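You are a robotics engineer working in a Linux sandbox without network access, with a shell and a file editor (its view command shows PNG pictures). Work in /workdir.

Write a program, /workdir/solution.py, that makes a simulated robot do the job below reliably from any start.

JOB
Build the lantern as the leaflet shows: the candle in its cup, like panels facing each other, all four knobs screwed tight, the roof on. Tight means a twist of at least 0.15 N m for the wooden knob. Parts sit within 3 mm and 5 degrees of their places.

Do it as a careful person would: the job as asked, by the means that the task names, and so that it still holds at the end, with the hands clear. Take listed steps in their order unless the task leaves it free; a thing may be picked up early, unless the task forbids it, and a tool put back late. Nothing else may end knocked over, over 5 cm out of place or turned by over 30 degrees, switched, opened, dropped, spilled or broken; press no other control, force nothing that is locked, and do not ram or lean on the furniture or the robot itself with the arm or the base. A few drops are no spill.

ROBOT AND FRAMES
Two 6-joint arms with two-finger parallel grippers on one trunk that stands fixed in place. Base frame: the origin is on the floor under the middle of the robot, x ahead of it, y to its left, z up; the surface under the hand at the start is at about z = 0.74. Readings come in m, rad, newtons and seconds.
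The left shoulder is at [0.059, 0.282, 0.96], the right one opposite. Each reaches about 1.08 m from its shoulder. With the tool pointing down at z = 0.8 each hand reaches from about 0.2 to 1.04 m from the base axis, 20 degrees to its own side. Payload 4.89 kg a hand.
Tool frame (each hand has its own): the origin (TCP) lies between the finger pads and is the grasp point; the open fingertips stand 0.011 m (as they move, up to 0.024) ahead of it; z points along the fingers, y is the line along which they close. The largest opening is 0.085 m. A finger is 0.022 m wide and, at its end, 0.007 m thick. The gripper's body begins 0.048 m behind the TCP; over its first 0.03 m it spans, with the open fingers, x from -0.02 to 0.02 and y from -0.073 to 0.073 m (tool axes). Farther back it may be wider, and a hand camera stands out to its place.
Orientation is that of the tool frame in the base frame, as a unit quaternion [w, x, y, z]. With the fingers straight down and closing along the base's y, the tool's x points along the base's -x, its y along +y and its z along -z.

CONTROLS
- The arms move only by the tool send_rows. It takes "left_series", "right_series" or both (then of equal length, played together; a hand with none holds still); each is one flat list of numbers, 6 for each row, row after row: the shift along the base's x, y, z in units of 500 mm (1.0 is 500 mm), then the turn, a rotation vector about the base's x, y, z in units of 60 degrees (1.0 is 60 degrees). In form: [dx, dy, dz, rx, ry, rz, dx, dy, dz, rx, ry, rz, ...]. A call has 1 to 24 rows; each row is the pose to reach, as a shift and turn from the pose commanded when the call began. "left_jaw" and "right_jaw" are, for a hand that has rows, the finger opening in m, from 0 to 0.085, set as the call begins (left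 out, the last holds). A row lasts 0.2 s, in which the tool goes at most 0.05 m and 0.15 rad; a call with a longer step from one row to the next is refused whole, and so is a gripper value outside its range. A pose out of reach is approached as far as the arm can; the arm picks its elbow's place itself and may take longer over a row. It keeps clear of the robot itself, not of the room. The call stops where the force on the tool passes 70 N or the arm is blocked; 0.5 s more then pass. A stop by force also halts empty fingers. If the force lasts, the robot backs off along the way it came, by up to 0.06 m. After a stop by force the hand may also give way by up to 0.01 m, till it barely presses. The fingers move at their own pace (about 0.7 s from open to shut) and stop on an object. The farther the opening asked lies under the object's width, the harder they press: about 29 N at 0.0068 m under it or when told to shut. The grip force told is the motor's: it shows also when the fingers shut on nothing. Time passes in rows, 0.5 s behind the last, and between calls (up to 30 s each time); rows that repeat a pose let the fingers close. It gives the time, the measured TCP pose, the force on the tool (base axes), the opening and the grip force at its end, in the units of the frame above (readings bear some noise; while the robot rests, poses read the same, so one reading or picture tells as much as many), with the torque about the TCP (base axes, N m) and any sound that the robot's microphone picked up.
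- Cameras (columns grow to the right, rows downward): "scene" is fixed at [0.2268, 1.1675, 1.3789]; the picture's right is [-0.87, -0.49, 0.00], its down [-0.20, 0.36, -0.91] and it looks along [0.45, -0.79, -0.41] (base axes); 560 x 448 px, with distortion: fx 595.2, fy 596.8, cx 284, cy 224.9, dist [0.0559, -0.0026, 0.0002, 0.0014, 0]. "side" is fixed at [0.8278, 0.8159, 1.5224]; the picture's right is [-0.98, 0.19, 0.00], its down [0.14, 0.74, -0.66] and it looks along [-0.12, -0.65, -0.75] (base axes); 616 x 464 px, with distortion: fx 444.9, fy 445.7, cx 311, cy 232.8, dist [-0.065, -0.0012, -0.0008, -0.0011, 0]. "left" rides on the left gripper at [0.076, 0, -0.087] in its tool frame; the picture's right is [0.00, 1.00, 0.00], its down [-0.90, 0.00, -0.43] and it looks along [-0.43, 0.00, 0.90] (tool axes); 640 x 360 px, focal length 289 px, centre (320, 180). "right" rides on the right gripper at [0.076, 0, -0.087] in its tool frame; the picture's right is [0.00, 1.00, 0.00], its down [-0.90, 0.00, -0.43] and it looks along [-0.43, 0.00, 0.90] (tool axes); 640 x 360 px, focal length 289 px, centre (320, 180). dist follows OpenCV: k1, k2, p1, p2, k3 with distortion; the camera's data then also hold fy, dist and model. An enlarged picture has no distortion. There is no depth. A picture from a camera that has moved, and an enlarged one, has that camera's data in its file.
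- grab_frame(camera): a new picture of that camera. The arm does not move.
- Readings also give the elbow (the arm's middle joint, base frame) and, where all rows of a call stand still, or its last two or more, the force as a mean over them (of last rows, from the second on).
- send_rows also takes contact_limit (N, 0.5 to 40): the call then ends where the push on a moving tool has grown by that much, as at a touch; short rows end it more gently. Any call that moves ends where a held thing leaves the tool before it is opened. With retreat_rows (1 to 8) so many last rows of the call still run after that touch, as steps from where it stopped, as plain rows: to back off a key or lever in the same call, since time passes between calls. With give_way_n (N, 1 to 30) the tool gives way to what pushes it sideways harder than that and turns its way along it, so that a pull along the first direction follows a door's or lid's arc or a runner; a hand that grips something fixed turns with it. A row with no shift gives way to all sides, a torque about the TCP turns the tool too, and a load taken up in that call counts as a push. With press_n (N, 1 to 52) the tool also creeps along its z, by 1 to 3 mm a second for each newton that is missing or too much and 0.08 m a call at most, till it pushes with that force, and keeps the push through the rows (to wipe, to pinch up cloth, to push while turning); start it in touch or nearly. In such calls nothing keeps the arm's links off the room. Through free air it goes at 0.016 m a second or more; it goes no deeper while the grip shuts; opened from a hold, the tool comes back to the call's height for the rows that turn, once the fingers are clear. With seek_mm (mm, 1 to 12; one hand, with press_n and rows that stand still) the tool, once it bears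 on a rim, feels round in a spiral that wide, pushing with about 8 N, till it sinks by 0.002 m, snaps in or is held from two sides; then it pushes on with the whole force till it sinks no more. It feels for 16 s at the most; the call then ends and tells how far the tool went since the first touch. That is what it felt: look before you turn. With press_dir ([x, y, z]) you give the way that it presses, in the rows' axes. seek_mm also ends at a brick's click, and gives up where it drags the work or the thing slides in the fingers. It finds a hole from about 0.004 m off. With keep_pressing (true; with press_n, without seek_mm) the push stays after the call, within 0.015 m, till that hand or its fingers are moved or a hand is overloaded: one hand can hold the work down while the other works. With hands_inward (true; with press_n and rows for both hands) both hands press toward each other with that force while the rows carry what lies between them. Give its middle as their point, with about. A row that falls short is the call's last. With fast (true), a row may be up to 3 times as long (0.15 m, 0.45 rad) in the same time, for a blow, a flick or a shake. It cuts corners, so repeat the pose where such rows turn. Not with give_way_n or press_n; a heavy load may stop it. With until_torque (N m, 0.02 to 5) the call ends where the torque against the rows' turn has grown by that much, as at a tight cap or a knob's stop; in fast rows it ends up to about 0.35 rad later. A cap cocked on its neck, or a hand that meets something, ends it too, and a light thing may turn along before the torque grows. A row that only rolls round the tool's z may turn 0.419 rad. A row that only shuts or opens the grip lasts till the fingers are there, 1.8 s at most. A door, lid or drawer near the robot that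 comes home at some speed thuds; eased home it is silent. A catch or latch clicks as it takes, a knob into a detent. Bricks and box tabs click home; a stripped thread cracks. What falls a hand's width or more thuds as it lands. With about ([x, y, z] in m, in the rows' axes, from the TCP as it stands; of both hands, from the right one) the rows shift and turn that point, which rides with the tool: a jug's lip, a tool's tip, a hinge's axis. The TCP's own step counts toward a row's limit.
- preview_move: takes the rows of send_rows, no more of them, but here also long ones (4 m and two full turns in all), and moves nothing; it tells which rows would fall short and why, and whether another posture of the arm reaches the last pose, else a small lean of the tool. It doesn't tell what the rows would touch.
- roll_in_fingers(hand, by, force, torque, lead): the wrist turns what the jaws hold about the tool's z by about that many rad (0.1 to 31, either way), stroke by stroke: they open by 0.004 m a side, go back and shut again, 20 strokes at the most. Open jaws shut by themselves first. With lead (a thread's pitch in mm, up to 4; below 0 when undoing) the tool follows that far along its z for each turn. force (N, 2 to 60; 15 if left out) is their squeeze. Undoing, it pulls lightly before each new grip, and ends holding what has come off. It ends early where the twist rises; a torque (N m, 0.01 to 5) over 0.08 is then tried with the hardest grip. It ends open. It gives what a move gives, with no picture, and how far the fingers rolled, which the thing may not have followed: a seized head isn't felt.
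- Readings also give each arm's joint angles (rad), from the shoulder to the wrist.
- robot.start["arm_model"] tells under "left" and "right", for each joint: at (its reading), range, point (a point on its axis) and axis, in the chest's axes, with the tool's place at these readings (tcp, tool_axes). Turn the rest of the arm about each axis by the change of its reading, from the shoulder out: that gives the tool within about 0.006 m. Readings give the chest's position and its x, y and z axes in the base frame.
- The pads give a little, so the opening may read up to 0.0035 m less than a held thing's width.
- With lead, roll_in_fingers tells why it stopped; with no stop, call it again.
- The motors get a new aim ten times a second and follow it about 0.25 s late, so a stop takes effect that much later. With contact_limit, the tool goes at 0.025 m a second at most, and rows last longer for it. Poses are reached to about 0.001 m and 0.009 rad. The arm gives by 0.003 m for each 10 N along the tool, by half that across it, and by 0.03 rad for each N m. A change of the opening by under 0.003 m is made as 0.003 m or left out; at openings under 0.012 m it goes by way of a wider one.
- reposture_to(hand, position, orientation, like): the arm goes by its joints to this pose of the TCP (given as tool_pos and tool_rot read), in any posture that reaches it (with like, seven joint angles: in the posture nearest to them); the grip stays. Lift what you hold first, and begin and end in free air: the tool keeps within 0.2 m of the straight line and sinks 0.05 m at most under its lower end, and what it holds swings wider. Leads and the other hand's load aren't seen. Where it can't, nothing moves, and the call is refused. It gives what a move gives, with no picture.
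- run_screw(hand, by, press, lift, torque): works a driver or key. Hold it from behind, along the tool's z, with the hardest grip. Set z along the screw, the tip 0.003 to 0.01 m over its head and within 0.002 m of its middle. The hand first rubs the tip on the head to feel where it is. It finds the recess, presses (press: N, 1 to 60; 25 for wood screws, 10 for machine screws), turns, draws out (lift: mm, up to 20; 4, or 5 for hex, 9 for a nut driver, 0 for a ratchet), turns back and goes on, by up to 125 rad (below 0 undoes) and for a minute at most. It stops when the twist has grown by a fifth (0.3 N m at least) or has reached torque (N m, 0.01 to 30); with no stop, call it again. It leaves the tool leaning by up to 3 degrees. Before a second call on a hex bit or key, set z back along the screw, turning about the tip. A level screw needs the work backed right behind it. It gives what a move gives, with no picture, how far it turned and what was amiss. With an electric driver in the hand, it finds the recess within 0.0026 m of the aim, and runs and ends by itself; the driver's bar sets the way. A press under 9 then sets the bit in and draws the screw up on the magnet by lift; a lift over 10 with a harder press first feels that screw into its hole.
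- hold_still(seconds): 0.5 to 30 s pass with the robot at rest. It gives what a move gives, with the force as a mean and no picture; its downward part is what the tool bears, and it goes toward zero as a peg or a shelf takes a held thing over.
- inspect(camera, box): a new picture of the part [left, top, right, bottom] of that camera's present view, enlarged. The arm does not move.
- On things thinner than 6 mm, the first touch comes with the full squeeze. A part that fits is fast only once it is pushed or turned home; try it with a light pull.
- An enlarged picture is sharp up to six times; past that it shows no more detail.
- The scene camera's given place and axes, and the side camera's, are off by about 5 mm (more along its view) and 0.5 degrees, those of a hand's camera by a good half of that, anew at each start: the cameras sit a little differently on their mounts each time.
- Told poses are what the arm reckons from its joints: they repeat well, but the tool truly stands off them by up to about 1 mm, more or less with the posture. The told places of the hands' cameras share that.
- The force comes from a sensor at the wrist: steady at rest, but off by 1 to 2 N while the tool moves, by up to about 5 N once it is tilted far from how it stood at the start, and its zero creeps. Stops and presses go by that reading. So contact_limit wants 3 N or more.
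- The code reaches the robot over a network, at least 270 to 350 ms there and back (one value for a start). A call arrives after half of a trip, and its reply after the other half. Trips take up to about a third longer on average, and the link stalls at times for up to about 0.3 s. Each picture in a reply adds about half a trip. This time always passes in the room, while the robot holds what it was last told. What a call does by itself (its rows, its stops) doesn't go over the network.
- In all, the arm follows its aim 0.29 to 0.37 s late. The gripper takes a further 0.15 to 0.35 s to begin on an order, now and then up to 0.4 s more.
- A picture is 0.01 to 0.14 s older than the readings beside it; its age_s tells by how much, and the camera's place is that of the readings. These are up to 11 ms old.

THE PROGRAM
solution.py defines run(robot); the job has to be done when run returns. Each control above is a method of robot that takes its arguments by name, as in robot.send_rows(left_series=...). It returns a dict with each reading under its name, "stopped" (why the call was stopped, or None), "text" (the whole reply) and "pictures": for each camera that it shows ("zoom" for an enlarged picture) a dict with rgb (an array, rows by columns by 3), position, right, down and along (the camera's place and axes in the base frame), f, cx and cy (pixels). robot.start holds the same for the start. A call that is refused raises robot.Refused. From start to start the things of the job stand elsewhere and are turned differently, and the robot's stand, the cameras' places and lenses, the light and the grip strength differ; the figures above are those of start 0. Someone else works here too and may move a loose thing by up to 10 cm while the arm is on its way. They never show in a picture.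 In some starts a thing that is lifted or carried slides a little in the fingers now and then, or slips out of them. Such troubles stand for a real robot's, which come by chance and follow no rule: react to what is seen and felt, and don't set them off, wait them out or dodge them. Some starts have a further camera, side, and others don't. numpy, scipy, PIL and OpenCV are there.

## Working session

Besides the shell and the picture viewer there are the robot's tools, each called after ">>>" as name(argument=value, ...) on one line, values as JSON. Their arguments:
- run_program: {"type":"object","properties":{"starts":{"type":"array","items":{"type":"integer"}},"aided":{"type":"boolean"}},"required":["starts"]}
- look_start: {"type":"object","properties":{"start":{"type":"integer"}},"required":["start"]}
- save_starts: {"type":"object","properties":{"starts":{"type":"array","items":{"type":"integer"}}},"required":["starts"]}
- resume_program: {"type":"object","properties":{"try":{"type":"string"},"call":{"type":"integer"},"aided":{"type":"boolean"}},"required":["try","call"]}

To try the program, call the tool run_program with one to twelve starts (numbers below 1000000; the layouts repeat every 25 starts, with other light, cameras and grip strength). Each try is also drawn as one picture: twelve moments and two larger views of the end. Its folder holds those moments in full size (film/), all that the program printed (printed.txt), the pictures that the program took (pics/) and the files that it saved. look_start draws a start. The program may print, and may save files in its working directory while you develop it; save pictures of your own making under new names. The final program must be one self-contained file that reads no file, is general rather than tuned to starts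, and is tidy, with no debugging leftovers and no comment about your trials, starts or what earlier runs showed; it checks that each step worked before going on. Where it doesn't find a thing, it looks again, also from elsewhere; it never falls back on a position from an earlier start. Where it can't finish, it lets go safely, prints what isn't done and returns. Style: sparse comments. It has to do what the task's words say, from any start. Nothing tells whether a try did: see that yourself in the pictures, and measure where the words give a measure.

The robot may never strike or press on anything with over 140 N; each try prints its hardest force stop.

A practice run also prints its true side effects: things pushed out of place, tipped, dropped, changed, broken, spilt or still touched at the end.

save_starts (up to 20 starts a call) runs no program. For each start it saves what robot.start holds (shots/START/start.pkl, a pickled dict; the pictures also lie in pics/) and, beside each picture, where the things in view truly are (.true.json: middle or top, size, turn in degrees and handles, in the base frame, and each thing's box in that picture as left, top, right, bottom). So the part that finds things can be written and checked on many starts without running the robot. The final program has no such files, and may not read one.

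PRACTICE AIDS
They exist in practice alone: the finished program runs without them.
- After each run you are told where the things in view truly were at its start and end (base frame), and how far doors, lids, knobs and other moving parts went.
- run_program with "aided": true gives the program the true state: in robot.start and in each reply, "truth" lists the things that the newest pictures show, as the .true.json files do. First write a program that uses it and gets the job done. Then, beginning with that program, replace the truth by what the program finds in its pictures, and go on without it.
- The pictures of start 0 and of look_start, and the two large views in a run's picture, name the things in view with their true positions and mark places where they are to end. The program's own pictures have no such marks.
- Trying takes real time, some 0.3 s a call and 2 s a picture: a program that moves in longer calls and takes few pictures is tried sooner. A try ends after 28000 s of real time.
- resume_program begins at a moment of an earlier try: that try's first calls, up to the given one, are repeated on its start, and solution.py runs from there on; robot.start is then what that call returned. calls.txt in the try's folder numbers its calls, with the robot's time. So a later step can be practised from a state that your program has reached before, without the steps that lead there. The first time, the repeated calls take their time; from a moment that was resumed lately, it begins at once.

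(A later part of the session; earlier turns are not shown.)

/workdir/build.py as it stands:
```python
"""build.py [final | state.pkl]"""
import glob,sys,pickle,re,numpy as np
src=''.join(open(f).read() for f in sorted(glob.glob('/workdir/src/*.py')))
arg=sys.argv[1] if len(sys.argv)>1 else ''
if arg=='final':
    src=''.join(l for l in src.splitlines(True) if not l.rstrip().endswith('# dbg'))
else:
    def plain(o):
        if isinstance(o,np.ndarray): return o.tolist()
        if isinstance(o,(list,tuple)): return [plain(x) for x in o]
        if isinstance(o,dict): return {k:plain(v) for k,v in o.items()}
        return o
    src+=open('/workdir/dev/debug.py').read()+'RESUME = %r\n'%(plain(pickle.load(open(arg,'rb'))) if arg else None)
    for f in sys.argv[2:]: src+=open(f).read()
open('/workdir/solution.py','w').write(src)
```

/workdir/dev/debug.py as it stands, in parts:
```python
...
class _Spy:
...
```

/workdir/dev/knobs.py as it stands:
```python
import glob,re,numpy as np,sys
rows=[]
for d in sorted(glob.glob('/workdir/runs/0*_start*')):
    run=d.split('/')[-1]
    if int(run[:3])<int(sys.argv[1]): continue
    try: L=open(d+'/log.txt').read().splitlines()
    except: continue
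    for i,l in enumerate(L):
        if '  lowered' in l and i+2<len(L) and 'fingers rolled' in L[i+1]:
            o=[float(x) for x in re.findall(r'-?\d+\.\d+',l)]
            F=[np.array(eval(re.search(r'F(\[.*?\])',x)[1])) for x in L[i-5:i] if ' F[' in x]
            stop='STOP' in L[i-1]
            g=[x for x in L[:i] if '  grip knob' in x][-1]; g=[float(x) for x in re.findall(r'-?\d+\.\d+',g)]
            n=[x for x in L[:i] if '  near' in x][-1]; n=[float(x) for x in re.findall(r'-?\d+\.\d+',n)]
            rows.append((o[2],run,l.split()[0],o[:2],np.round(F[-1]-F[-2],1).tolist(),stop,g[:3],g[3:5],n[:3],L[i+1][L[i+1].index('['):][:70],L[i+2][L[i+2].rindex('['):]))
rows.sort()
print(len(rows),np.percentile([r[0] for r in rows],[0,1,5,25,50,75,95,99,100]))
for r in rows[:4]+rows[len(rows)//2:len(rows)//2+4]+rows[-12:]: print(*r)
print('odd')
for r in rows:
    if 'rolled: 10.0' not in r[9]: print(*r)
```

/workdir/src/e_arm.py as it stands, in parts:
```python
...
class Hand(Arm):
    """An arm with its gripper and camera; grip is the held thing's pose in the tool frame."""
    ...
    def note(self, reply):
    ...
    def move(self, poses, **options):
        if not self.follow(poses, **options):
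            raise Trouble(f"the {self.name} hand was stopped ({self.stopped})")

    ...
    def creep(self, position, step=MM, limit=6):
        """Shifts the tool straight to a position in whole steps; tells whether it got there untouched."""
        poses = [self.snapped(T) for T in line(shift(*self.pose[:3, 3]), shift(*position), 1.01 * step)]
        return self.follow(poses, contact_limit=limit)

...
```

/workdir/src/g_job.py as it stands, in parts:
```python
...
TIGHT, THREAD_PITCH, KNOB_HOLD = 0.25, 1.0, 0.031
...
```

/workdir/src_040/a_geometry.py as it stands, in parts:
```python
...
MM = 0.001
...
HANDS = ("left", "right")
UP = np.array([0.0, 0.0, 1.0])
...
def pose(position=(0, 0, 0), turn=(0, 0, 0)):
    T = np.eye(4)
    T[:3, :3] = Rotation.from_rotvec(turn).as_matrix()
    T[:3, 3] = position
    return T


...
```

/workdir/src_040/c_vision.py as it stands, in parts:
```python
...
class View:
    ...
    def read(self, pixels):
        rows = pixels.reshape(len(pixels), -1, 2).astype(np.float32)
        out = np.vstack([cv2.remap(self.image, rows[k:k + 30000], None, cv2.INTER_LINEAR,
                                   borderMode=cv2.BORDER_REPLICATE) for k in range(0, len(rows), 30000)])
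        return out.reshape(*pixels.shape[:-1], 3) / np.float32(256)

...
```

```bash
cd /workdir && head -9 runs/042_start105/printed.txt; grep TEXT runs/042_start105/log.txt | cut -c1-60 | head -12; python3 - <<'EOF'
import sys; sys.argv=['',16]
exec(open('/workdir/dev/knobs.py').read().split("print(len")[0])
h,e=np.histogram([r[0] for r in rows],np.arange(-1.25,3.1,0.25)); print(dict(zip(e.round(2).tolist(),h.tolist())))
z=np.array([r[0] for r in rows]); g=np.array([r[6] for r in rows]); n=np.array([r[8] for r in rows]); o=np.array([r[3] for r in rows])
print('corr grip z',np.corrcoef(z,g[:,2])[0,1],'lat',np.corrcoef(z,np.hypot(*o.T))[0,1])
import collections
by=collections.defaultdict(list)
for r in rows: by[r[1]].append((int(r[2][1:]),r[0]))
for k,v in by.items():
    if max(x[1] for x in v)>1.4: print(k,[x[1] for x in sorted(v)])
EOF
```

```text
over 0 0 [-0.1 -0.1  4.7] F [0.7 0.1 0.5] T [0.   0.1  0.01] 
   4N [-0.5 -0.1  1.5] F [-2.4  0.2  0.8] T [-0.06  0.16  0.  ] stop
   8N [-0.5 -0.1  1.5] F [0.6 0.  0.5] T [-0.07  0.13 -0.02] stop
   up [0.  0.2 2. ] F [0.7 0.3 0.1] T [-0.03  0.09  0.  ] stop
over -1 -1 [-0.5 -0.9  4.7] F [ 0.7  0.4 -0.1] T [-0.05  0.11  0.  ] 
   4N [ 0.  -0.7  1.8] F [0.1 0.3 0.1] T [ 0.    0.07 -0.01] stop
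   8N [ 0.  -0.7  1.8] F [0.2 0.3 1.1] T [-0.02  0.04  0.  ] stop
   up [-0.3 -0.7  6.6] F [0.1 0.1 0.1] T [-0.03  0.01 -0.01] 
over -1 -2 [ 0.2 -2.8  4.7] F [0.3 0.4 0. ] T [-0.05  0.04  0.01] 
#3 TEXT ["stopped in row 6 (right hand): the force on the to
#4 TEXT ["stopped in row 6 (right hand): the force on the to
#5 TEXT ["stopped in row 5 (right hand): the force on the to
#8 TEXT ["stopped in row 6 (right hand): the force on the to
#9 TEXT ["stopped in row 6 (right hand): the force on the to
#13 TEXT ["stopped in row 5 (right hand): the force on the t
#14 TEXT ["stopped in row 6 (right hand): the force on the t
#15 TEXT ["stopped in row 5 (right hand): the force on the t
#18 TEXT ["stopped in row 6 (right hand): the force on the t
#19 TEXT ["stopped in row 6 (right hand): the force on the t
#23 TEXT ["stopped in row 4 (right hand): the force on the t
#24 TEXT ["stopped in row 6 (right hand): the force on the t
{-1.25: 1, -1.0: 1, -0.75: 5, -0.5: 6, -0.25: 25, 0.0: 39, 0.25: 43, 0.5: 39, 0.75: 24, 1.0: 14, 1.25: 7, 1.5: 9, 1.75: 3, 2.0: 1, 2.25: 7, 2.5: 0, 2.75: 1}
corr grip z -0.17176473077964108 lat 0.1952652847579201
016_start18 [-0.88, 1.47, 0.23, -1.08]
029_start73 [0.66, 1.45, 1.85, -0.63]
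024_start37 [1.61, 0.8, -0.39, 1.58]
024_start23 [0.5, -0.32, 0.25, 1.41]
027_start52 [1.5, -0.22, 0.51, 0.47]
024_start44 [-0.2, 2.2, 0.55, 0.05]
034_start87 [0.78, -0.19, 0.31, 2.33]
024_start32 [0.5, 0.18, -0.04, 2.25]
024_start30 [0.5, 0.2, 1.58, -0.01]
024_start47 [0.04, 1.69, 1.2, 0.69]
040_start96 [1.08, 1.79, 0.38, 0.04]
017_start28 [0.83, 1.54, 0.05, 0.93]
024_start51 [0.72, 0.52, 2.44, 0.07]
027_start65 [1.77, 0.57, 2.33, 0.15]
016_start21 [0.79, 0.25, 1.41, 0.73]
029_start72 [1.01, 0.26, 0.3, 1.52]
041_start106 [1.11, 0.86, 2.77, 0.3]
041_start102 [0.99, 1.54, 0.72, 0.43]
027_start53 [2.27, 1.69, 0.72, 0.47]
041_start105 [0.49, 0.58, 2.3, 0.53]
027_start63 [2.47]
```

```bash
cd /workdir && cat > exp/knobprobe.py <<'EOF'
def run(robot):
    robot=_Spy(robot); h=Hand(robot,'right'); p0=h.pose[:3,3].copy()+[-1.1*MM,-1.4*MM,0]; z0=0.9189
    def show(tag): 
        d=(h.pose[:3,3]-[p0[0],p0[1],z0])*1000
        print(tag,d.round(1),'F',h.force.round(1),(h.stopped or '')[-90:] if 'seek' in tag else 'stop'*bool(h.stopped))
    for dx,dy in [(3.5,0),(0,3),(-2.5,0),(0,-2),(2,0),(0,0)]:
        h.creep(h.pose[:3,3]*[1,1,0]+(z0+9*MM)*UP,2*MM,25)
        h.creep(np.array([p0[0]+dx*MM,p0[1]+dy*MM,z0+7*MM]),6*MM,15); h.move([h.pose]); show('over %g %g'%(dx,dy))
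        h.creep(h.pose[:3,3]-12*MM*UP,MM,4); show('   4N')
        h.creep(h.pose[:3,3]-6*MM*UP,MM,8); show('   8N')
        r=h.note(robot.send_rows(right_series=[0]*12,press_n=8,seek_mm=4)); show('   seek')
        print('      ',[l[:150] for l in r['text'].split('\n') if not l.startswith(('left', 'right', 'chest'))])
EOF
python3 build.py '' exp/knobprobe.py
```

```text
(no output)
```

>>> resume_program(try="runs/041_start105", call=415)

```text
start 105: the program ran to its end; ended at 1406 s after 36 calls; force stops 0; side effects: ln knob0 is still touched; picture: runs/043_start105/film.png
truly, at the start (base frame, m): lantern base middle [0.86, -0.068, 0.815], turned 1.0 degrees; candle cup middle [0.665, -0.061, 0.749], turned 149.0 degrees; flameless candle middle [0.747, -0.275, 0.778], turned 81.0 degrees; corner post middle [0.654, 0.222, 0.795], turned -99.0 degrees; corner post middle [0.906, 0.413, 0.795], turned -126.0 degrees; corner post middle [0.954, 0.234, 0.795], turned -113.0 degrees; corner post middle [1.024, 0.377, 0.795], turned -64.0 degrees; arched panel middle [0.762, 0.165, 0.799], turned -90.0 degrees; crossed panel middle [0.804, 0.165, 0.799], turned -90.0 degrees; arched panel middle [0.846, 0.165, 0.799], turned -90.0 degrees; crossed panel middle [0.888, 0.165, 0.799], turned -90.0 degrees; top frame middle [0.908, -0.337, 0.746], turned 97.0 degrees; lantern roof middle [0.967, -0.545, 0.771], turned -122.0 degrees; wooden knob middle [0.807, -0.548, 0.753], turned 45.0 degrees; wooden knob middle [0.801, -0.465, 0.753], turned 0.0 degrees; wooden knob middle [0.79, -0.342, 0.753], turned -133.0 degrees
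truly, at the end (base frame, m): lantern base middle [0.712, -0.022, 0.815], turned -16.0 degrees; candle cup middle [0.712, -0.022, 0.771], turned 134.0 degrees; flameless candle middle [0.712, -0.021, 0.804], turned 111.0 degrees; corner post middle [0.778, 0.015, 0.817], turned -106.0 degrees; corner post middle [0.675, 0.045, 0.817], turned 163.0 degrees; corner post middle [0.748, -0.089, 0.817], turned -106.0 degrees; corner post middle [0.644, -0.059, 0.817], turned -106.0 degrees; arched panel middle [0.726, 0.03, 0.819], turned 164.0 degrees; crossed panel middle [0.659, -0.007, 0.819], turned 74.0 degrees; arched panel middle [0.696, -0.074, 0.819], turned -16.0 degrees; crossed panel middle [0.763, -0.036, 0.819], turned -106.0 degrees; top frame middle [0.712, -0.022, 0.878], turned 164.0 degrees; lantern roof middle [0.967, -0.545, 0.771], turned -122.0 degrees; wooden knob middle [0.645, -0.059, 0.903], turned 95.0 degrees; wooden knob middle [0.779, 0.015, 0.897], turned 133.0 degrees; wooden knob middle [0.675, 0.045, 0.897], turned -4.0 degrees
sured one']
over 0 3 [0.7 3.1 7.3] F [ 0.1 -0.1  0. ] 
   4N [0.9 3.5 1. ] F [0.9 0.4 0.8] stop
   8N [0.9 3.5 1. ] F [1.1 0.5 1.1] stop
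   seek [ 0.4 -0.7 -0.8] F [ 0.1 -0.6  1.1] ank and bears again, or is held from two sides; the commanded pose is now the measured one
       ['clock: 1337.2', 'the right tool went since the first touch: [-0.0003, -0.0043, -0.0014]', 'stopped in row 2 (right hand): it sank and bears again, or is held from two sides; the commanded pose is now the measured one']
over -2.5 0 [-3.1 -0.5  7. ] F [ 0.8 -0.4  0.6] 
   4N [-2.8 -0.4  0.1] F [0.4 0.3 1.3] stop
   8N [-2.8 -0.4  0.1] F [0.6 0.5 1.2] stop
   seek [-0.6  0.2 -1.1] F [-0.1  0.5  0.2] ank and bears again, or is held from two sides; the commanded pose is now the measured one
       ['clock: 1355.2', 'the right tool went since the first touch: [0.0023, 0.0006, -0.0011]', 'stopped in row 2 (right hand): it sank and bears again, or is held from two sides; the commanded pose is now the measured one']
over 0 -2 [-0.1 -1.4  7.8] F [ 0.2  0.4 -0.4] 
   4N [-0.8 -0.7 -0.8] F [-2.7  0.3  1.2] stop
   8N [-0.9 -0.7 -0.8] F [0.4 0.1 1.1] stop
   seek [-1.1 -0.8 -1. ] F [ 1.2 -0.1  0.7] ank and bears again, or is held from two sides; the commanded pose is now the measured one
       ['clock: 1370.9', 'the right tool went since the first touch: [-0.0002, -0.0001, -0.0001]', 'stopped in row 2 (right hand): it sank and bears again, or is held from two sides; the commanded pose is now the measured one']
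over 2 0 [ 1.7 -0.8  7.3] F [1.1 0.2 0. ] 
   4N [ 1.4 -1.  -0.4] F [-0.1 -0.3  0.5] stop
   8N [ 1.5 -1.  -0.4] F [ 0.4 -0.4  1. ] stop
   seek [-0.1  1.  -2.7] F [-2.3  4.1 -0.5] ank and bears again, or is held from two sides; the commanded pose is now the measured one
       ['clock: 1389.5', 'the right tool went since the first touch: [-0.0013, 0.0019, -0.002]', 'stopped in row 2 (right hand): it sank and bears again, or is held from two sides; the commanded pose is now the measured one']
over 0 0 [-0.3  0.3  7.7] F [ 0.3 -0.6 -0.2] 
   4N [-0.4 -0.5 -2.5] F [ 0.9 -0.1  0.6] stop
   8N [-0.4 -0.5 -2.5] F [ 1.  -0.1  0.7] stop
   seek [-0.5 -0.7 -2.6] F [ 1.6  4.  -1.4] ank and bears again, or is held from two sides; the commanded pose is now the measured one
       ['clock: 1405.6', 'the right tool went since the first touch: [-0.0001, -0.0002, -0.0001]', 'stopped in row 2 (right hand): it sank and bears again, or is held from two sides; the commanded pose is now the measured one']
```

```bash
cd /workdir && cut -c1-260 runs/043_start105/printed.txt
```

```text
over 3.5 0 [ 3.6 -0.4  7.3] F [1.6 0.2 0.4] 
   4N [ 3.9 -0.4  1.3] F [ 0.2 -0.3  0.8] stop
   8N [ 4.  -0.3  1.2] F [0.3 0.1 1.1] stop
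   seek [-0.2 -0.9  0.1] F [4.8 3.4 0.5] ank and bears again, or is held from two sides; the commanded pose is now the measured one
       ['clock: 1314.7', 'the right tool went since the first touch: [-0.0042, -0.0006, -0.001]', 'stopped in row 2 (right hand): it sank and bears again, or is held from two sides; the commanded pose is now the measured one']
over 0 3 [0.7 3.1 7.3] F [ 0.1 -0.1  0. ] 
   4N [0.9 3.5 1. ] F [0.9 0.4 0.8] stop
   8N [0.9 3.5 1. ] F [1.1 0.5 1.1] stop
   seek [ 0.4 -0.7 -0.8] F [ 0.1 -0.6  1.1] ank and bears again, or is held from two sides; the commanded pose is now the measured one
       ['clock: 1337.2', 'the right tool went since the first touch: [-0.0003, -0.0043, -0.0014]', 'stopped in row 2 (right hand): it sank and bears again, or is held from two sides; the commanded pose is now the measured one']
over -2.5 0 [-3.1 -0.5  7. ] F [ 0.8 -0.4  0.6] 
   4N [-2.8 -0.4  0.1] F [0.4 0.3 1.3] stop
   8N [-2.8 -0.4  0.1] F [0.6 0.5 1.2] stop
   seek [-0.6  0.2 -1.1] F [-0.1  0.5  0.2] ank and bears again, or is held from two sides; the commanded pose is now the measured one
       ['clock: 1355.2', 'the right tool went since the first touch: [0.0023, 0.0006, -0.0011]', 'stopped in row 2 (right hand): it sank and bears again, or is held from two sides; the commanded pose is now the measured one']
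over 0 -2 [-0.1 -1.4  7.8] F [ 0.2  0.4 -0.4] 
   4N [-0.8 -0.7 -0.8] F [-2.7  0.3  1.2] stop
   8N [-0.9 -0.7 -0.8] F [0.4 0.1 1.1] stop
   seek [-1.1 -0.8 -1. ] F [ 1.2 -0.1  0.7] ank and bears again, or is held from two sides; the commanded pose is now the measured one
       ['clock: 1370.9', 'the right tool went since the first touch: [-0.0002, -0.0001, -0.0001]', 'stopped in row 2 (right hand): it sank and bears again, or is held from two sides; the commanded pose is now the measured one']
over 2 0 [ 1.7 -0.8  7.3] F [1.1 0.2 0. ] 
   4N [ 1.4 -1.  -0.4] F [-0.1 -0.3  0.5] stop
   8N [ 1.5 -1.  -0.4] F [ 0.4 -0.4  1. ] stop
   seek [-0.1  1.  -2.7] F [-2.3  4.1 -0.5] ank and bears again, or is held from two sides; the commanded pose is now the measured one
       ['clock: 1389.5', 'the right tool went since the first touch: [-0.0013, 0.0019, -0.002]', 'stopped in row 2 (right hand): it sank and bears again, or is held from two sides; the commanded pose is now the measured one']
over 0 0 [-0.3  0.3  7.7] F [ 0.3 -0.6 -0.2] 
   4N [-0.4 -0.5 -2.5] F [ 0.9 -0.1  0.6] stop
   8N [-0.4 -0.5 -2.5] F [ 1.  -0.1  0.7] stop
   seek [-0.5 -0.7 -2.6] F [ 1.6  4.  -1.4] ank and bears again, or is held from two sides; the commanded pose is now the measured one
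       ['clock: 1405.6', 'the right tool went since the first touch: [-0.0001, -0.0002, -0.0001]', 'stopped in row 2 (right hand): it sank and bears again, or is held from two sides; the commanded pose is now the measured one']
```

```bash
cd /workdir && grep -n "^#43[7-9]\|^#440" runs/027_start63/log.txt | cut -c1-150; cat > exp/knobprobe.py <<'EOF'
MODE=0
def run(robot):
    robot=_Spy(robot); name=[n for n in HANDS if 0.02<robot.start[n+'_grip_width']<0.03][0]; h=Hand(robot,name); p0=h.pose[:3,3].copy()
    def show(tag): print(tag,((h.pose[:3,3]-p0)*1000).round(1),'F',h.force.round(1),'w',h.opening,(h.stopped or '')[:50])
    print(p0); show('start')
    if MODE==1: h.creep(h.pose[:3,3]-6*MM*UP,MM,8); show('8N')
    if MODE==1: h.creep(h.pose[:3,3]-6*MM*UP,MM,8); show('8N')
    r=h.note(robot.roll_in_fingers(hand=name, by=10, force=15, torque=TIGHT, lead=1.0)); show('roll')
    print([l[:150] for l in r['text'].split('\n') if not l.startswith(('left', 'right', 'chest'))])
EOF
python3 build.py '' exp/knobprobe.py
```

```text
616:#437 R (644.8 99.7 929.8|-146.8 t0.3) w24.8 F[-0.4, -0.2, 0.0] T[0.05, -0.06, 0.04] rows 3 {'contact_limit': 6} (644.2 98.6 929.9|-146.8 t0.2)
617:#438 R (644.3 97.8 922.3|-146.8 t0.3) w24.8 F[-0.2, -0.2, 0.3] T[0.04, -0.02, 0.03] rows 2 {'contact_limit': 6} (644.5 98.3 922.8|-146.8 t0.3)
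618:#439 TEXT ["stopped in row 7 (right hand): the force on the tool changed by as much as was asked; the commanded pose now lies on the row's line, a
619:#439 R (644.1 97.9 919.9|-146.8 t0.3) w24.8 F[-0.1, -0.1, 1.2] T[0.02, 0.02, 0.02] STOP[stopped in row 7 (right hand): the force on the tool chang
620:#439   lowered <-0.46 -1.03 2.47|-0.01 0.21 -0.09>
621:#440 TEXT ['fingers rolled: 2.618', 'strokes: 2', 'stopped: the grip shut on nothing']
622:#440 R (643.9 98.0 916.9|-116.9 t0.6) w0.0 F[-0.3, -0.2, 0.3] T[0.04, -0.04, 0.03] STOP[the grip shut on nothing] roll [-0.0005 -0.0009  0.0327]
```

>>> resume_program(try="runs/027_start63", call=439)

```text
start 63: the program ran to its end; ended at 1051 s after 1 calls; force stops 0; side effects: none; picture: runs/044_start63/film.png
truly, at the start (base frame, m): lantern base middle [0.688, 0.037, 0.815], turned 168.0 degrees; candle cup middle [0.688, -0.236, 0.749], turned 74.0 degrees; flameless candle middle [0.743, -0.145, 0.778], turned -115.0 degrees; corner post middle [0.701, 0.312, 0.795], turned -112.0 degrees; corner post middle [0.775, 0.315, 0.795], turned -55.0 degrees; corner post middle [0.89, 0.355, 0.795], turned -115.0 degrees; corner post middle [0.996, 0.333, 0.795], turned -83.0 degrees; arched panel middle [0.762, 0.215, 0.799], turned -90.0 degrees; crossed panel middle [0.804, 0.215, 0.799], turned -90.0 degrees; arched panel middle [0.846, 0.215, 0.799], turned -90.0 degrees; crossed panel middle [0.888, 0.215, 0.799], turned -90.0 degrees; top frame middle [0.894, 0.022, 0.746], turned 21.0 degrees; lantern roof middle [0.661, -0.38, 0.771], turned 7.0 degrees; wooden knob middle [0.961, -0.369, 0.753], turned -29.0 degrees; wooden knob middle [0.912, -0.21, 0.753], turned -69.0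 degrees; wooden knob middle [0.756, -0.361, 0.753], turned 13.0 degrees
truly, at the end (base frame, m): lantern base middle [0.688, 0.037, 0.815], turned 168.0 degrees; candle cup middle [0.688, 0.037, 0.771], turned 71.0 degrees; flameless candle middle [0.688, 0.037, 0.804], turned -173.0 degrees; corner post middle [0.752, 0.079, 0.817], turned -102.0 degrees; corner post middle [0.646, 0.101, 0.817], turned -102.0 degrees; corner post middle [0.73, -0.027, 0.817], turned -101.0 degrees; corner post middle [0.624, -0.005, 0.817], turned -101.0 degrees; arched panel middle [0.699, 0.09, 0.819], turned 168.0 degrees; crossed panel middle [0.635, 0.049, 0.819], turned 78.0 degrees; arched panel middle [0.677, -0.016, 0.819], turned -12.0 degrees; crossed panel middle [0.74, 0.026, 0.819], turned -102.0 degrees; top frame middle [0.689, 0.037, 0.878], turned -12.0 degrees; lantern roof middle [0.661, -0.38, 0.771], turned 7.0 degrees; wooden knob middle [0.961, -0.369, 0.753], turned -29.0 degrees; wooden knob middle [0.912, -0.21, 0.753], turned -69.0 degrees; wooden knob middle [0.647, 0.054, 0.897], turned 61.0 degrees
[0.6438 0.0977 0.9198]
start [0. 0. 0.] F [-0.1 -0.1  1.2] w 0.0248 stopped in row 7 (right hand): the force on the to
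roll [ 0.9 -0.3 -2.7] F [-0.1 -0.1  0.6] w 0.0 the grip shut on nothing
['clock: 1051.1', 'fingers rolled: 2.618', 'strokes: 2', 'stopped: the grip shut on nothing']
```

```bash
cd /workdir && cat exp/knobprobe.py && grep -n "def screw" -A75 src/g_job.py
```

```text
MODE=0
def run(robot):
    robot=_Spy(robot); name=[n for n in HANDS if 0.02<robot.start[n+'_grip_width']<0.03][0]; h=Hand(robot,name); p0=h.pose[:3,3].copy()
    def show(tag): print(tag,((h.pose[:3,3]-p0)*1000).round(1),'F',h.force.round(1),'w',h.opening,(h.stopped or '')[:50])
    print(p0); show('start')
    if MODE==1: h.creep(h.pose[:3,3]-6*MM*UP,MM,8); show('8N')
    if MODE==1: h.creep(h.pose[:3,3]-6*MM*UP,MM,8); show('8N')
    r=h.note(robot.roll_in_fingers(hand=name, by=10, force=15, torque=TIGHT, lead=1.0)); show('roll')
    print([l[:150] for l in r['text'].split('\n') if not l.startswith(('left', 'right', 'chest'))])
559:    def screw(self, hand, target):
560-        """Sets the held knob on its rod and turns it down till it is tight."""
561-        tip = raised(target, STEPS[KNOB].rims[0] * MM)
562-        for level in (12 * MM, 5 * MM):
563-            hand.creep(tip[:3, 3] + level * UP - hand.pose[:3, :3] @ hand.grip[:3, 3], 6 * MM)
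564-        self.lower(hand, tip, 4)
565-        knob, hand.held = hand.held, None
566-        self.scene.put(knob, target)
567-        self.tighten(hand, knob)
568-
569-    def tighten(self, hand, knob):
570-        """Turns the knob in the fingers till the wrist feels the twist, setting the hand square on it in between."""
571-        start = hand.pose
572-        for turn in (10, 31, 31, 31, 31):
573-            hand.note(self.robot.roll_in_fingers(hand=hand.name, by=turn, force=15, torque=TIGHT, lead=THREAD_PITCH))
574-            dbg(hand, 'roll', offset(knob.pose, hand.pose)[:3].round(4))  # dbg
575-            slipping = re.search(r"about ([0-9.]+) N m", hand.stopped or "")
576-            knob.tight = float(slipping[1]) >= 0.8 * TIGHT if slipping else "twist" in (hand.stopped or "")
577-            if knob.tight or hand.opening < KNOB.width / 2:
578-                break
579-            hand.move(line(hand.pose, knob_hold(knob, heading(hand.pose @ DOWN))))
580-        hand.move(line(hand.pose, raised(hand.pose, 0.04), 0.02))
581-        hand.move(line(hand.pose, raised(start, 0.045)))
582-        if not knob.tight:
583-            raise Trouble("a knob does not get tight")
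584-
585-    def retighten(self, knob):
586-        hand, turn = min(itertools.product(self.hands, (0, 90 * DEG, -90 * DEG)),
587-                         key=lambda way: way[0].strain(raised(knob_hold(knob, way[1]), 0.04)))
588-        self.travel(hand, hand.pulled_in(raised(knob_hold(knob, turn), 0.04)), KNOB.width + 0.014)
589-        self.measure_lantern([hand.look()])
590-        hand.move(line(hand.pose, knob_hold(knob, turn), 0.01), contact_limit=6)
591-        self.tighten(hand, knob)
592-
593-    def fit_seat(self, views, kind, seat, others):
594-        """Looks for a part at a seat; gives the fit, and whether it shows the part sitting there."""
595-        target, rim = self.scene.base.pose @ seat, STEPS[kind].rims[-1] * MM
596-        swing = kind.shape.period / 2 * (kind is KNOB)
597-        fit, high = (locate(views, kind.shape, raised(target, up), 2 * MM, swing, others, SEATED)
598-                     for up in (0, min(rim, 0.015)))
599-        fit = high if high.quality > 1.05 * fit.quality else fit
600-        error = offset(target, fit.pose)
601-        dbg('  check', kind.name, error, 'q %.2f %.2f n %d' % (fit.quality, high.quality, fit.count))  # dbg
602-        dbg_draw('check', views[::-1], [(kind.shape, fit.pose)], others)  # dbg
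603-        return fit, (fit.quality > 0.4 and fit.count > 20 and norm(error[:2]) < 3 * MM and error[2] < leeway(rim)
604-                     and norm(error[3:5]) < 3 * DEG)
605-
606-    def check_seat(self, hand, thing, seat):
607-        """Looks whether a part that was let go sits in its place, in doubt from other sides too."""
608-        scene, above, views = self.scene, hand.pose, []
609-        for turn in (0, 50, -50):
610-            goal = hand.pulled_in(moved(above, [0, 0, 0.02, 0, 0, turn * DEG]))
611-            if turn and np.isfinite(hand.strain(goal)):
612-                self.travel(hand, goal)
613-            wide = hand.look()
614-            views.append(hand.close_up(wide, apply(scene.base.pose @ seat, thing.shape.vertices)))
615-            thing.seat = seat
616-            try:
617-                self.measure_lantern([wide])
618-            finally:
619-                thing.seat = None
620-            fit, seated = self.fit_seat(views, thing.kind, seat, self.surroundings(thing))
621-            if seated:
622-                return scene.seat(thing, seat, fit.pose)
623-        raise Trouble(f"the {thing.kind.name} does not sit in its place")
624-
625-    # ------------------------------------------------ the whole
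626-
627-    def withdraw(self, hand, height):
628-        if height > 0:
629-            hand.follow(line(hand.pose, hand.pulled_in(raised(hand.pose, height)), 0.01), contact_limit=20)
630-
631-    def recover(self):
632-        """Leaves both hands empty and above everything; what is held goes back to where it was taken from."""
633-        for hand in self.hands:
634-            if hand.held and hand.held.kind is BASE:
```

```bash
cd /workdir && cat build.py && cat dev/debug.py && wc -l src/*.py
```

```text
"""build.py [final | state.pkl]"""
import glob,sys,pickle,re,numpy as np
src=''.join(open(f).read() for f in sorted(glob.glob('/workdir/src/*.py')))
arg=sys.argv[1] if len(sys.argv)>1 else ''
if arg=='final':
    src=''.join(l for l in src.splitlines(True) if not l.rstrip().endswith('# dbg'))
else:
    def plain(o):
        if isinstance(o,np.ndarray): return o.tolist()
        if isinstance(o,(list,tuple)): return [plain(x) for x in o]
        if isinstance(o,dict): return {k:plain(v) for k,v in o.items()}
        return o
    src+=open('/workdir/dev/debug.py').read()+'RESUME = %r\n'%(plain(pickle.load(open(arg,'rb'))) if arg else None)
    for f in sys.argv[2:]: src+=open(f).read()
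open('/workdir/solution.py','w').write(src)


# ---- development only
import os, resource, pickle, time, traceback
_D = {'n': 0, 'robot': None, 'draw': True}
def _fmt(a):
    if isinstance(a, Hand):
        return f"{a.name[0].upper()} {_fmt(a.pose)} w{a.opening*1000:.1f} F{a.force.round(1).tolist()} T{a.torque.round(2).tolist()}" + (f" STOP[{a.stopped}]" if a.stopped else "")
    if isinstance(a, np.ndarray) and a.shape == (4, 4):
        tilt = lean(a) / DEG
        return "(%.1f %.1f %.1f|%.1f t%.1f)" % (*a[:3, 3] * 1000, heading(a) / DEG, min(tilt, 180 - tilt) if tilt > 125 else tilt)
    if isinstance(a, np.ndarray) and a.shape == (6,):
        return "<%.2f %.2f %.2f|%.2f %.2f %.2f>" % (*a[:3] * 1000, *a[3:] / DEG)
    return str(a)
def dbg(*a):
    with open('log.txt', 'a') as f: print(f"#{_D['n']}", *map(_fmt, a), file=f)
def dbg_draw(name, views, items, others):
    if not _D['draw']: return
    v = views[0]; im = (v.image // 256).astype(np.uint8)
    for sh, T in items:
        P, _ = visible_outline(v, sh, T, others)
        for p in v.project(apply(T, P)): cv2.circle(im, tuple(np.round(p * 16).astype(int)), 10, (255, 0, 0), -1, cv2.LINE_AA, 4)
    cv2.imwrite(f"d{_D['n']:04d}_{name}.jpg", im[:, :, ::-1])
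class _Spy:
    def __init__(s, r): s.r = r; s.start = r.start; s.Refused = r.Refused; s.b = None
    def __getattr__(s, k):
        def call(**kw):
            _D['n'] += 1
            r = getattr(s.r, k)(**kw)
            extra = [l for l in r['text'].split('\n') if not l.startswith(('left', 'right', 'chest', 'clock'))]
            if extra and k not in ('grab_frame', 'inspect'): dbg('TEXT', extra)
            return r
        return call
def dbg_state(b):
    st = dict(things=[(t.kind.name, t.pose, t.seat) for t in b.scene.things], corners=b.scene.corners, mounts=[h.mount for h in b.hands], n=_D['n'])
    pickle.dump(st, open(f"state{_D['n']:04d}.pkl", 'wb'))
def dbg_restore(b, st):
    kinds = {k.name: k for k in (LEAFLET, RACK, BASE, *STEPS)}
    for name, T, seat in st['things']:
        b.scene.things.append(Thing(kinds[name], np.array(T))); b.scene.things[-1].seat = None if seat is None else np.array(seat); b.scene.things[-1].tight = True
    b.scene.corners = np.array(st['corners']); _D['n'] = st['n']
    for h, m in zip(b.hands, st['mounts']): h.mount[:] = m; b.calibrated.add(h)
    first = b.survey
    def skip(): b.survey = first
    if not RESURVEY: b.survey = skip
def dbg_run(b):
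    b.robot = _Spy(b.robot)
    for h in b.hands: h.robot = b.robot
    if RESUME: dbg_restore(b, RESUME)
    dbg_inject(b); inner = b.build_in
    def build_in(kind):
        dbg_state(b); dbg('=====', kind.name, 'cpu %.0f' % time.process_time(), 'rss', resource.getrusage(resource.RUSAGE_SELF).ru_maxrss // 1024); inner(kind)
    b.build_in = build_in
    try:
        b.work()
    except Exception:
        dbg(traceback.format_exc()); print(traceback.format_exc().splitlines()[-1])
INJECT = {}; RESURVEY = False
def dbg_inject(b):
    """INJECT[start] = [(kind name, nth long carry, share of the level way, tilt deg, tilt heading)]"""
    m = re.search(r'start(\d+)', os.getcwd())
    todo = list(INJECT.get(int(m[1]) if m else None, INJECT.get(None, [])))
    dbg('cwd', os.getcwd(), todo)
    seen = collections.Counter(); move = Hand.move
    def dropping(h, poses, **o):
        if h.held and 'jaw' in o and norm(poses[-1][:2, 3] - h.pose[:2, 3]) > 0.08:
            name = h.held.kind.name; seen[name] += 1
            for ev in todo:
                if ev[:2] == (name, seen[name]):
                    d = np.cumsum([0] + [norm(A[:2, 3] - B[:2, 3]) for A, B in zip(poses, poses[1:])])
                    k = int(np.searchsorted(d, ev[2] * d[-1] if ev[2] > 0 else d[-1] + ev[2]))
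                    move(h, poses[:k]); rest = poses[k:k + 4]
                    if ev[3]:
                        T = moved(h.pose, [0, 0, 0, *(ev[3] * DEG * np.r_[heading_vector(ev[4] * DEG), 0])])
                        move(h, line(h.pose, T)); rest = [h.pose] * 3
                    t, h.held = h.held, None
                    dbg('INJECT', name, h.pose @ h.grip)
                    h.follow(rest, jaw=t.form.width + 0.012); h.held = t; h.set_jaw(0)
        return move(h, poses, **o)
    Hand.move = dropping
   230 src/a_geometry.py
   217 src/b_parts.py
   292 src/c_vision.py
   189 src/d_search.py
   166 src/e_arm.py
   360 src/f_plan.py
   694 src/g_job.py
  2148 total
```

```bash
cd /workdir && cat src/e_arm.py && sed -n 470,560p src/g_job.py
```

```text
# ---------------------------------------------------------------- the arms

SHOULDER = np.array([0.06, 0.42, 0.96])
UPPER_ARM, FOREARM, SIDESTEP, WRIST, TOOL = 0.425, 0.392, 0.134, 0.1, 0.2418
DOWN = rot_y(np.pi)
ROW_UNITS = np.array([0.5] * 3 + [60 * DEG] * 3)
WIDE_OPEN = 0.085
TURN_STEP = 0.5 * DEG


class Trouble(Exception):
    """Things are not as they were thought to be."""


class Arm:
    """The geometry of one arm, with the elbow up."""

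    def __init__(self, name):
        self.name = name
        self.side = 1 if name == "left" else -1
        self.mirror = np.array([1, self.side, 1])
        self.shoulder = SHOULDER * self.mirror

    def joints(self, T):
        x, z, position = (T[..., :3, k] * self.mirror for k in (0, 2, 3))
        wrist = position - TOOL * z - SHOULDER
        swing = np.arctan2(wrist[..., 1], wrist[..., 0]) + np.arcsin(SIDESTEP / norm(wrist[..., :2]).clip(SIDESTEP))
        ahead = np.stack([np.cos(swing), np.sin(swing), 0 * swing], -1)
        across = np.cross(UP, ahead)
        link = np.cross(z, across)
        link /= norm(link).clip(1e-9)[..., None]
        out, up = dot(wrist - WRIST * link, ahead), (wrist - WRIST * link)[..., 2]
        cosine = (out ** 2 + up ** 2 - UPPER_ARM ** 2 - FOREARM ** 2) / (2 * UPPER_ARM * FOREARM)
        elbow = np.arccos(cosine.clip(-1, 1))
        lift = np.arctan2(out, up) - np.arctan2(FOREARM * np.sin(elbow), UPPER_ARM + FOREARM * np.cos(elbow))
        return np.stack([swing, lift, elbow, np.arctan2(-link[..., 2], dot(link, ahead)),
                         np.arccos(-dot(z, across).clip(-1, 1)),
                         np.arctan2(-dot(x, np.cross(link, z)), -dot(x, link))], -1)

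    def forward(self, joints):
        """The tool's pose, and points along the forearm and wrist."""
        swing, lift, elbow, pitch, bend, roll = joints
        ahead = np.array([np.cos(swing), np.sin(swing), 0])
        across = np.cross(UP, ahead)
        link = np.cos(pitch) * ahead - np.sin(pitch) * UP
        z = np.sin(bend) * np.cross(across, link) - np.cos(bend) * across
        x = -np.cos(roll) * link - np.sin(roll) * np.cross(link, z)
        steps = [SHOULDER + UPPER_ARM * (np.sin(lift) * ahead + np.cos(lift) * UP)]
        steps += [FOREARM / 8 * (np.sin(lift + elbow) * ahead + np.cos(lift + elbow) * UP)] * 8
        steps += [-SIDESTEP / 3 * across] * 3 + [WRIST / 2 * link] * 2
        points = np.cumsum(steps, axis=0) * self.mirror
        x, z = x * self.mirror, z * self.mirror
        T = np.eye(4)
        T[:3] = np.c_[x, np.cross(z, x), z, points[-1] + TOOL * z]
        return T, points

    def strain(self, T):
        """0 where a pose is easy, about 1 at the end of a joint's range, infinite beyond."""
        _, _, elbow, _, bend, roll = np.moveaxis(self.joints(T), -1, 0)
        strain = ((35 - elbow / DEG).clip(0) / 24) ** 2 + ((np.abs(roll) - 2.0).clip(0) / 1.2) ** 2
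        return np.where((elbow > 10 * DEG) & (np.abs(roll) < 2.97) & (np.sin(bend) > 0.35), strain, np.inf)

    def pulled_in(self, T):
        """The pose, drawn toward the shoulder as far as it takes to reach it."""
        inward = (self.shoulder - T[:3, 3]) * [1, 1, 0]
        options = np.array([shift(*(k * 4 * MM * inward / norm(inward))) @ T for k in range(60)])
        return options[np.argmax(self.joints(options)[:, 2] > 14 * DEG)]

    def sweep(self, A, B):
        """Poses on the way from A (left out) to B, with the joints turning evenly."""
        a, b = self.joints(A), self.joints(B)
        count = int(max(norm(B[:3, 3] - A[:3, 3]) / 0.04, np.abs(b - a).max() / 0.12)) + 1
        while True:
            poses = [self.forward(a + (b - a) * k / count)[0] for k in range(count + 1)]
            if max(norm(offset(P, Q).reshape(2, 3) / [[0.042], [0.125]]).max() for P, Q in zip(poses, poses[1:])) <= 1:
                return poses[1:]
            count += 1 + count // 8


class Hand(Arm):
    """An arm with its gripper and camera; grip is the held thing's pose in the tool frame."""

    def __init__(self, robot, name):
        super().__init__(name)
        self.robot = robot
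        self.mount = MOUNT.copy()
        self.held = self.grip = None
        self.note(robot.start)

    def note(self, reply):
        w, x, y, z = reply[f"{self.name}_tool_rot"]
        self.pose = pose(reply[f"{self.name}_tool_pos"], Rotation.from_quat([x, y, z, w]).as_rotvec())
        self.opening = reply[f"{self.name}_grip_width"]
        self.force = np.array(reply[f"{self.name}_force"])
        self.torque = np.array(reply[f"{self.name}_ft_torque"])  # dbg
        self.stopped = reply["stopped"]
        if self.held and self.opening < self.held.form.width - min(5 * MM, 0.7 * self.held.form.width):
            lost, self.held = self.held, None
            lost.pose = self.pose @ self.grip
            raise Trouble(f"the {lost.kind.name} slipped out of the fingers")
        return reply

    def follow(self, poses, jaw=None, **options):
        """Moves through the poses; tells whether it got to the end without a stop."""
        if jaw is not None:
            options[f"{self.name}_jaw"] = float(np.clip(jaw, 0, WIDE_OPEN))
        for k in range(0, len(poses), 22):
            rows = np.ravel([offset(self.pose, T) / ROW_UNITS for T in poses[k:k + 22]])
            self.note(self.robot.send_rows(**{f"{self.name}_series": rows.tolist()}, **options))
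            dbg(self, 'rows', len(poses[k:k + 22]), options, poses[k:k + 22][-1])  # dbg
            if self.stopped:
                return False
        return True

    def move(self, poses, **options):
        if not self.follow(poses, **options):
            raise Trouble(f"the {self.name} hand was stopped ({self.stopped})")

    def snapped(self, T):
        """The arm only takes whole millimetre steps along the tool's axes: the nearest such place to T's."""
        return self.pose @ shift(*np.round(apply(inv(self.pose), T[:3, 3]) / MM) * MM)

    def creep(self, position, step=MM, limit=6):
        """Shifts the tool straight to a position in whole steps; tells whether it got there untouched."""
        poses = [self.snapped(T) for T in line(shift(*self.pose[:3, 3]), shift(*position), 1.01 * step)]
        return self.follow(poses, contact_limit=limit)

    def square_up(self, goal):
        """Turns the tool as in goal, in the whole steps that the arm takes."""
        for _ in range(2):
            turn = np.round(offset(np.eye(4), inv(self.pose) @ goal)[3:] / TURN_STEP * 0.9) * TURN_STEP
            if turn.any():
                level = self.pose @ pose(turn=turn)
                self.move(line(self.pose, level, turn=0.04) + [level])

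    def set_jaw(self, opening):
        self.follow([self.pose], jaw=opening)

    def view(self, picture):
        return View(picture, self.mount, self.opening)

    def look(self):
        view = self.view(self.robot.grab_frame(camera=self.name)["pictures"][self.name])
        self.pose = view.tool
        return view

    def enlarge(self, box):
        return self.view(self.robot.inspect(camera=self.name, box=[int(v) for v in box])["pictures"]["zoom"])

    def close_up(self, wide, points):
        """An enlarged picture of these points, from where the wide view was just taken."""
        pixels = wide.project(points).clip(0, wide.size)
        middle, half = (pixels.max(0) + pixels.min(0)) / 2, np.ptp(pixels, axis=0) / 2 + 8
        half = wide.size * np.clip((half / wide.size).max(), 1 / 10, 1 / 2)
        middle = middle.clip(half, wide.size - half)
        return self.enlarge([*(middle - half), *(middle + half)])

    def calibrate(self):
        """Finds the camera's true place from its view of the open fingers; tells whether that worked."""
        group = fit_pads([self.enlarge(box) for box in ((50, 205, 290, 340), (350, 205, 590, 340))])
        dbg('calibrate', self.name, group[0][0].quality)  # dbg
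        if group[0][0].quality > 0.65:
            calibrate(self.mount, [group])
        return group[0][0].quality > 0.65
            return fit.pose if fit.quality > least and fit.count > 40 else None
        hosts = [scene.base] if step.host is BASE else [
            part for part in scene.built(step.host) if norm(part.seat[:2, 3] - seat[:2, 3]) < 0.08]
        shape = joined([(host.shape, inv(scene.base.pose) @ host.pose) for host in hosts])
        fit = Fit(near, shape, scene.base.pose, IN_PLACE, self.surroundings(*hosts), 1.2 * MM)
        dbg('  near', offset(scene.base.pose @ seat, fit.pose @ seat), 'q %.2f n %d' % (fit.quality, fit.count))  # dbg
        dbg_draw('near', near[::-1], [(shape, fit.pose)], self.surroundings(*hosts))  # dbg
        return (fit.pose if fit.quality > 0.3 else scene.base.pose) @ seat

    def pass_rim(self, hand, target, rim):
        """Lowers the held part past a rim, trying a step to each side where it bears on it; tells whether it is in."""
        def height():
            return (hand.pose @ hand.grip)[2, 3] - target[2, 3]

        def over(probe, level):
            return (target[:3, 3] + level * UP + hand.pose[:3, :3] @ probe * [1, 1, 0]
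                    - hand.pose[:3, :3] @ hand.grip[:3, 3])

        def descend(probe):
            level = max(height(), rim) + 3.5 * MM if stops else rim + 3 * MM
            if height() < level - MM:
                hand.creep(hand.pose[:3, 3] + (level - height()) * UP, 2 * MM, 15)
            hand.creep(over(probe, level), 6 * MM, 9)
            dbg('  over', offset(target, hand.pose @ hand.grip))  # dbg
            hand.creep(over(probe, rim - 11 * MM), limit=6)
            dbg('  probe', probe / MM, 'below rim %.1f' % ((rim - height()) / MM), 'ok' if height() < rim - leeway(rim) else 'no')  # dbg
            return height()

        probes, stops = GROOVE_PROBES if hand.held.kind in PANELS else PROBES[:1] if hand.held.on_trial else PROBES, []
        for probe in probes:
            stops.append(descend(probe))
            inside = np.clip(max(stops) - MM, rim, rim + 2 * MM) - leeway(rim)
            if min(stops) < inside:
                return stops[-1] < inside or descend(probes[np.argmin(stops)]) < inside
        return False

    def lower(self, hand, target, limit):
        """Lowers the held part straight down till it is borne; gives its height over the target."""
        for step, above in ((6 * MM, 5 * MM), (MM, -8 * MM)):
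            drop = (hand.pose @ hand.grip)[2, 3] - target[2, 3] - above
            if drop > 0 and not hand.creep(hand.pose[:3, 3] - drop * UP, step, limit):
                break
        dbg('  lowered', offset(target, hand.pose @ hand.grip))  # dbg
        return (hand.pose @ hand.grip)[2, 3] - target[2, 3]

    def slide_in(self, hand, target, rims):
        """Brings the held part past the rims down to the target, easing it where it jams; tells whether it is home."""
        free = hand.force
        if not all(self.pass_rim(hand, target, rim * MM) for rim in rims):
            return False
        if rims and rims[-1] < 8:
            return True
        least, stuck = np.inf, 0
        while stuck < 4:
            height = self.lower(hand, target, 7 + 3 * stuck)
            if height < (8 if stuck else 3) * MM:
                return True
            stuck = 1 + stuck * (height > least - 4 * MM)
            least = min(least, height)
            push = (hand.force - free) * [1, 1, 0]
            hand.creep(hand.pose[:3, 3] + 2 * MM * UP + (norm(push) > 1.2) * MM * push / max(norm(push), 1), limit=20)
        return False

    def insert(self, hand, seat):
        scene, thing = self.scene, hand.held
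        kind, hover = thing.kind, self.hover(thing.kind)
        for twist in (0, 0.4, -0.4, 0, 0.7, -0.7):
            self.travel(hand, raised(scene.base.pose @ seat @ inv(hand.grip), hover))
            target = self.aim(hand, seat)
            if target is None:
                hover += 4 * MM
                continue
            if kind is KNOB:
                self.screw(hand, target)
                break
            target = target @ rot_z(twist * DEG)
            if not kind.shape.period:
                target = target @ rot_z(heading(inv(target) @ hand.pose @ hand.grip))
            hand.square_up(target @ inv(hand.grip))
            if self.slide_in(hand, target, STEPS[kind].rims):
                self.release(hand, 0.05)
                break
            self.withdraw(hand, target[2, 3] + hover - (hand.pose @ hand.grip)[2, 3])
            if thing.on_trial:
                return self.turn_over(hand)
        else:
            raise Trouble(f"the {kind.name} does not go in")
        self.check_seat(hand, thing, seat)

    def screw(self, hand, target):
        """Sets the held knob on its rod and turns it down till it is tight."""
```

```bash
cd /workdir && sed -i 's/^MODE=0/MODE=1/' exp/knobprobe.py && python3 build.py '' exp/knobprobe.py
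```

```text
(no output)
```

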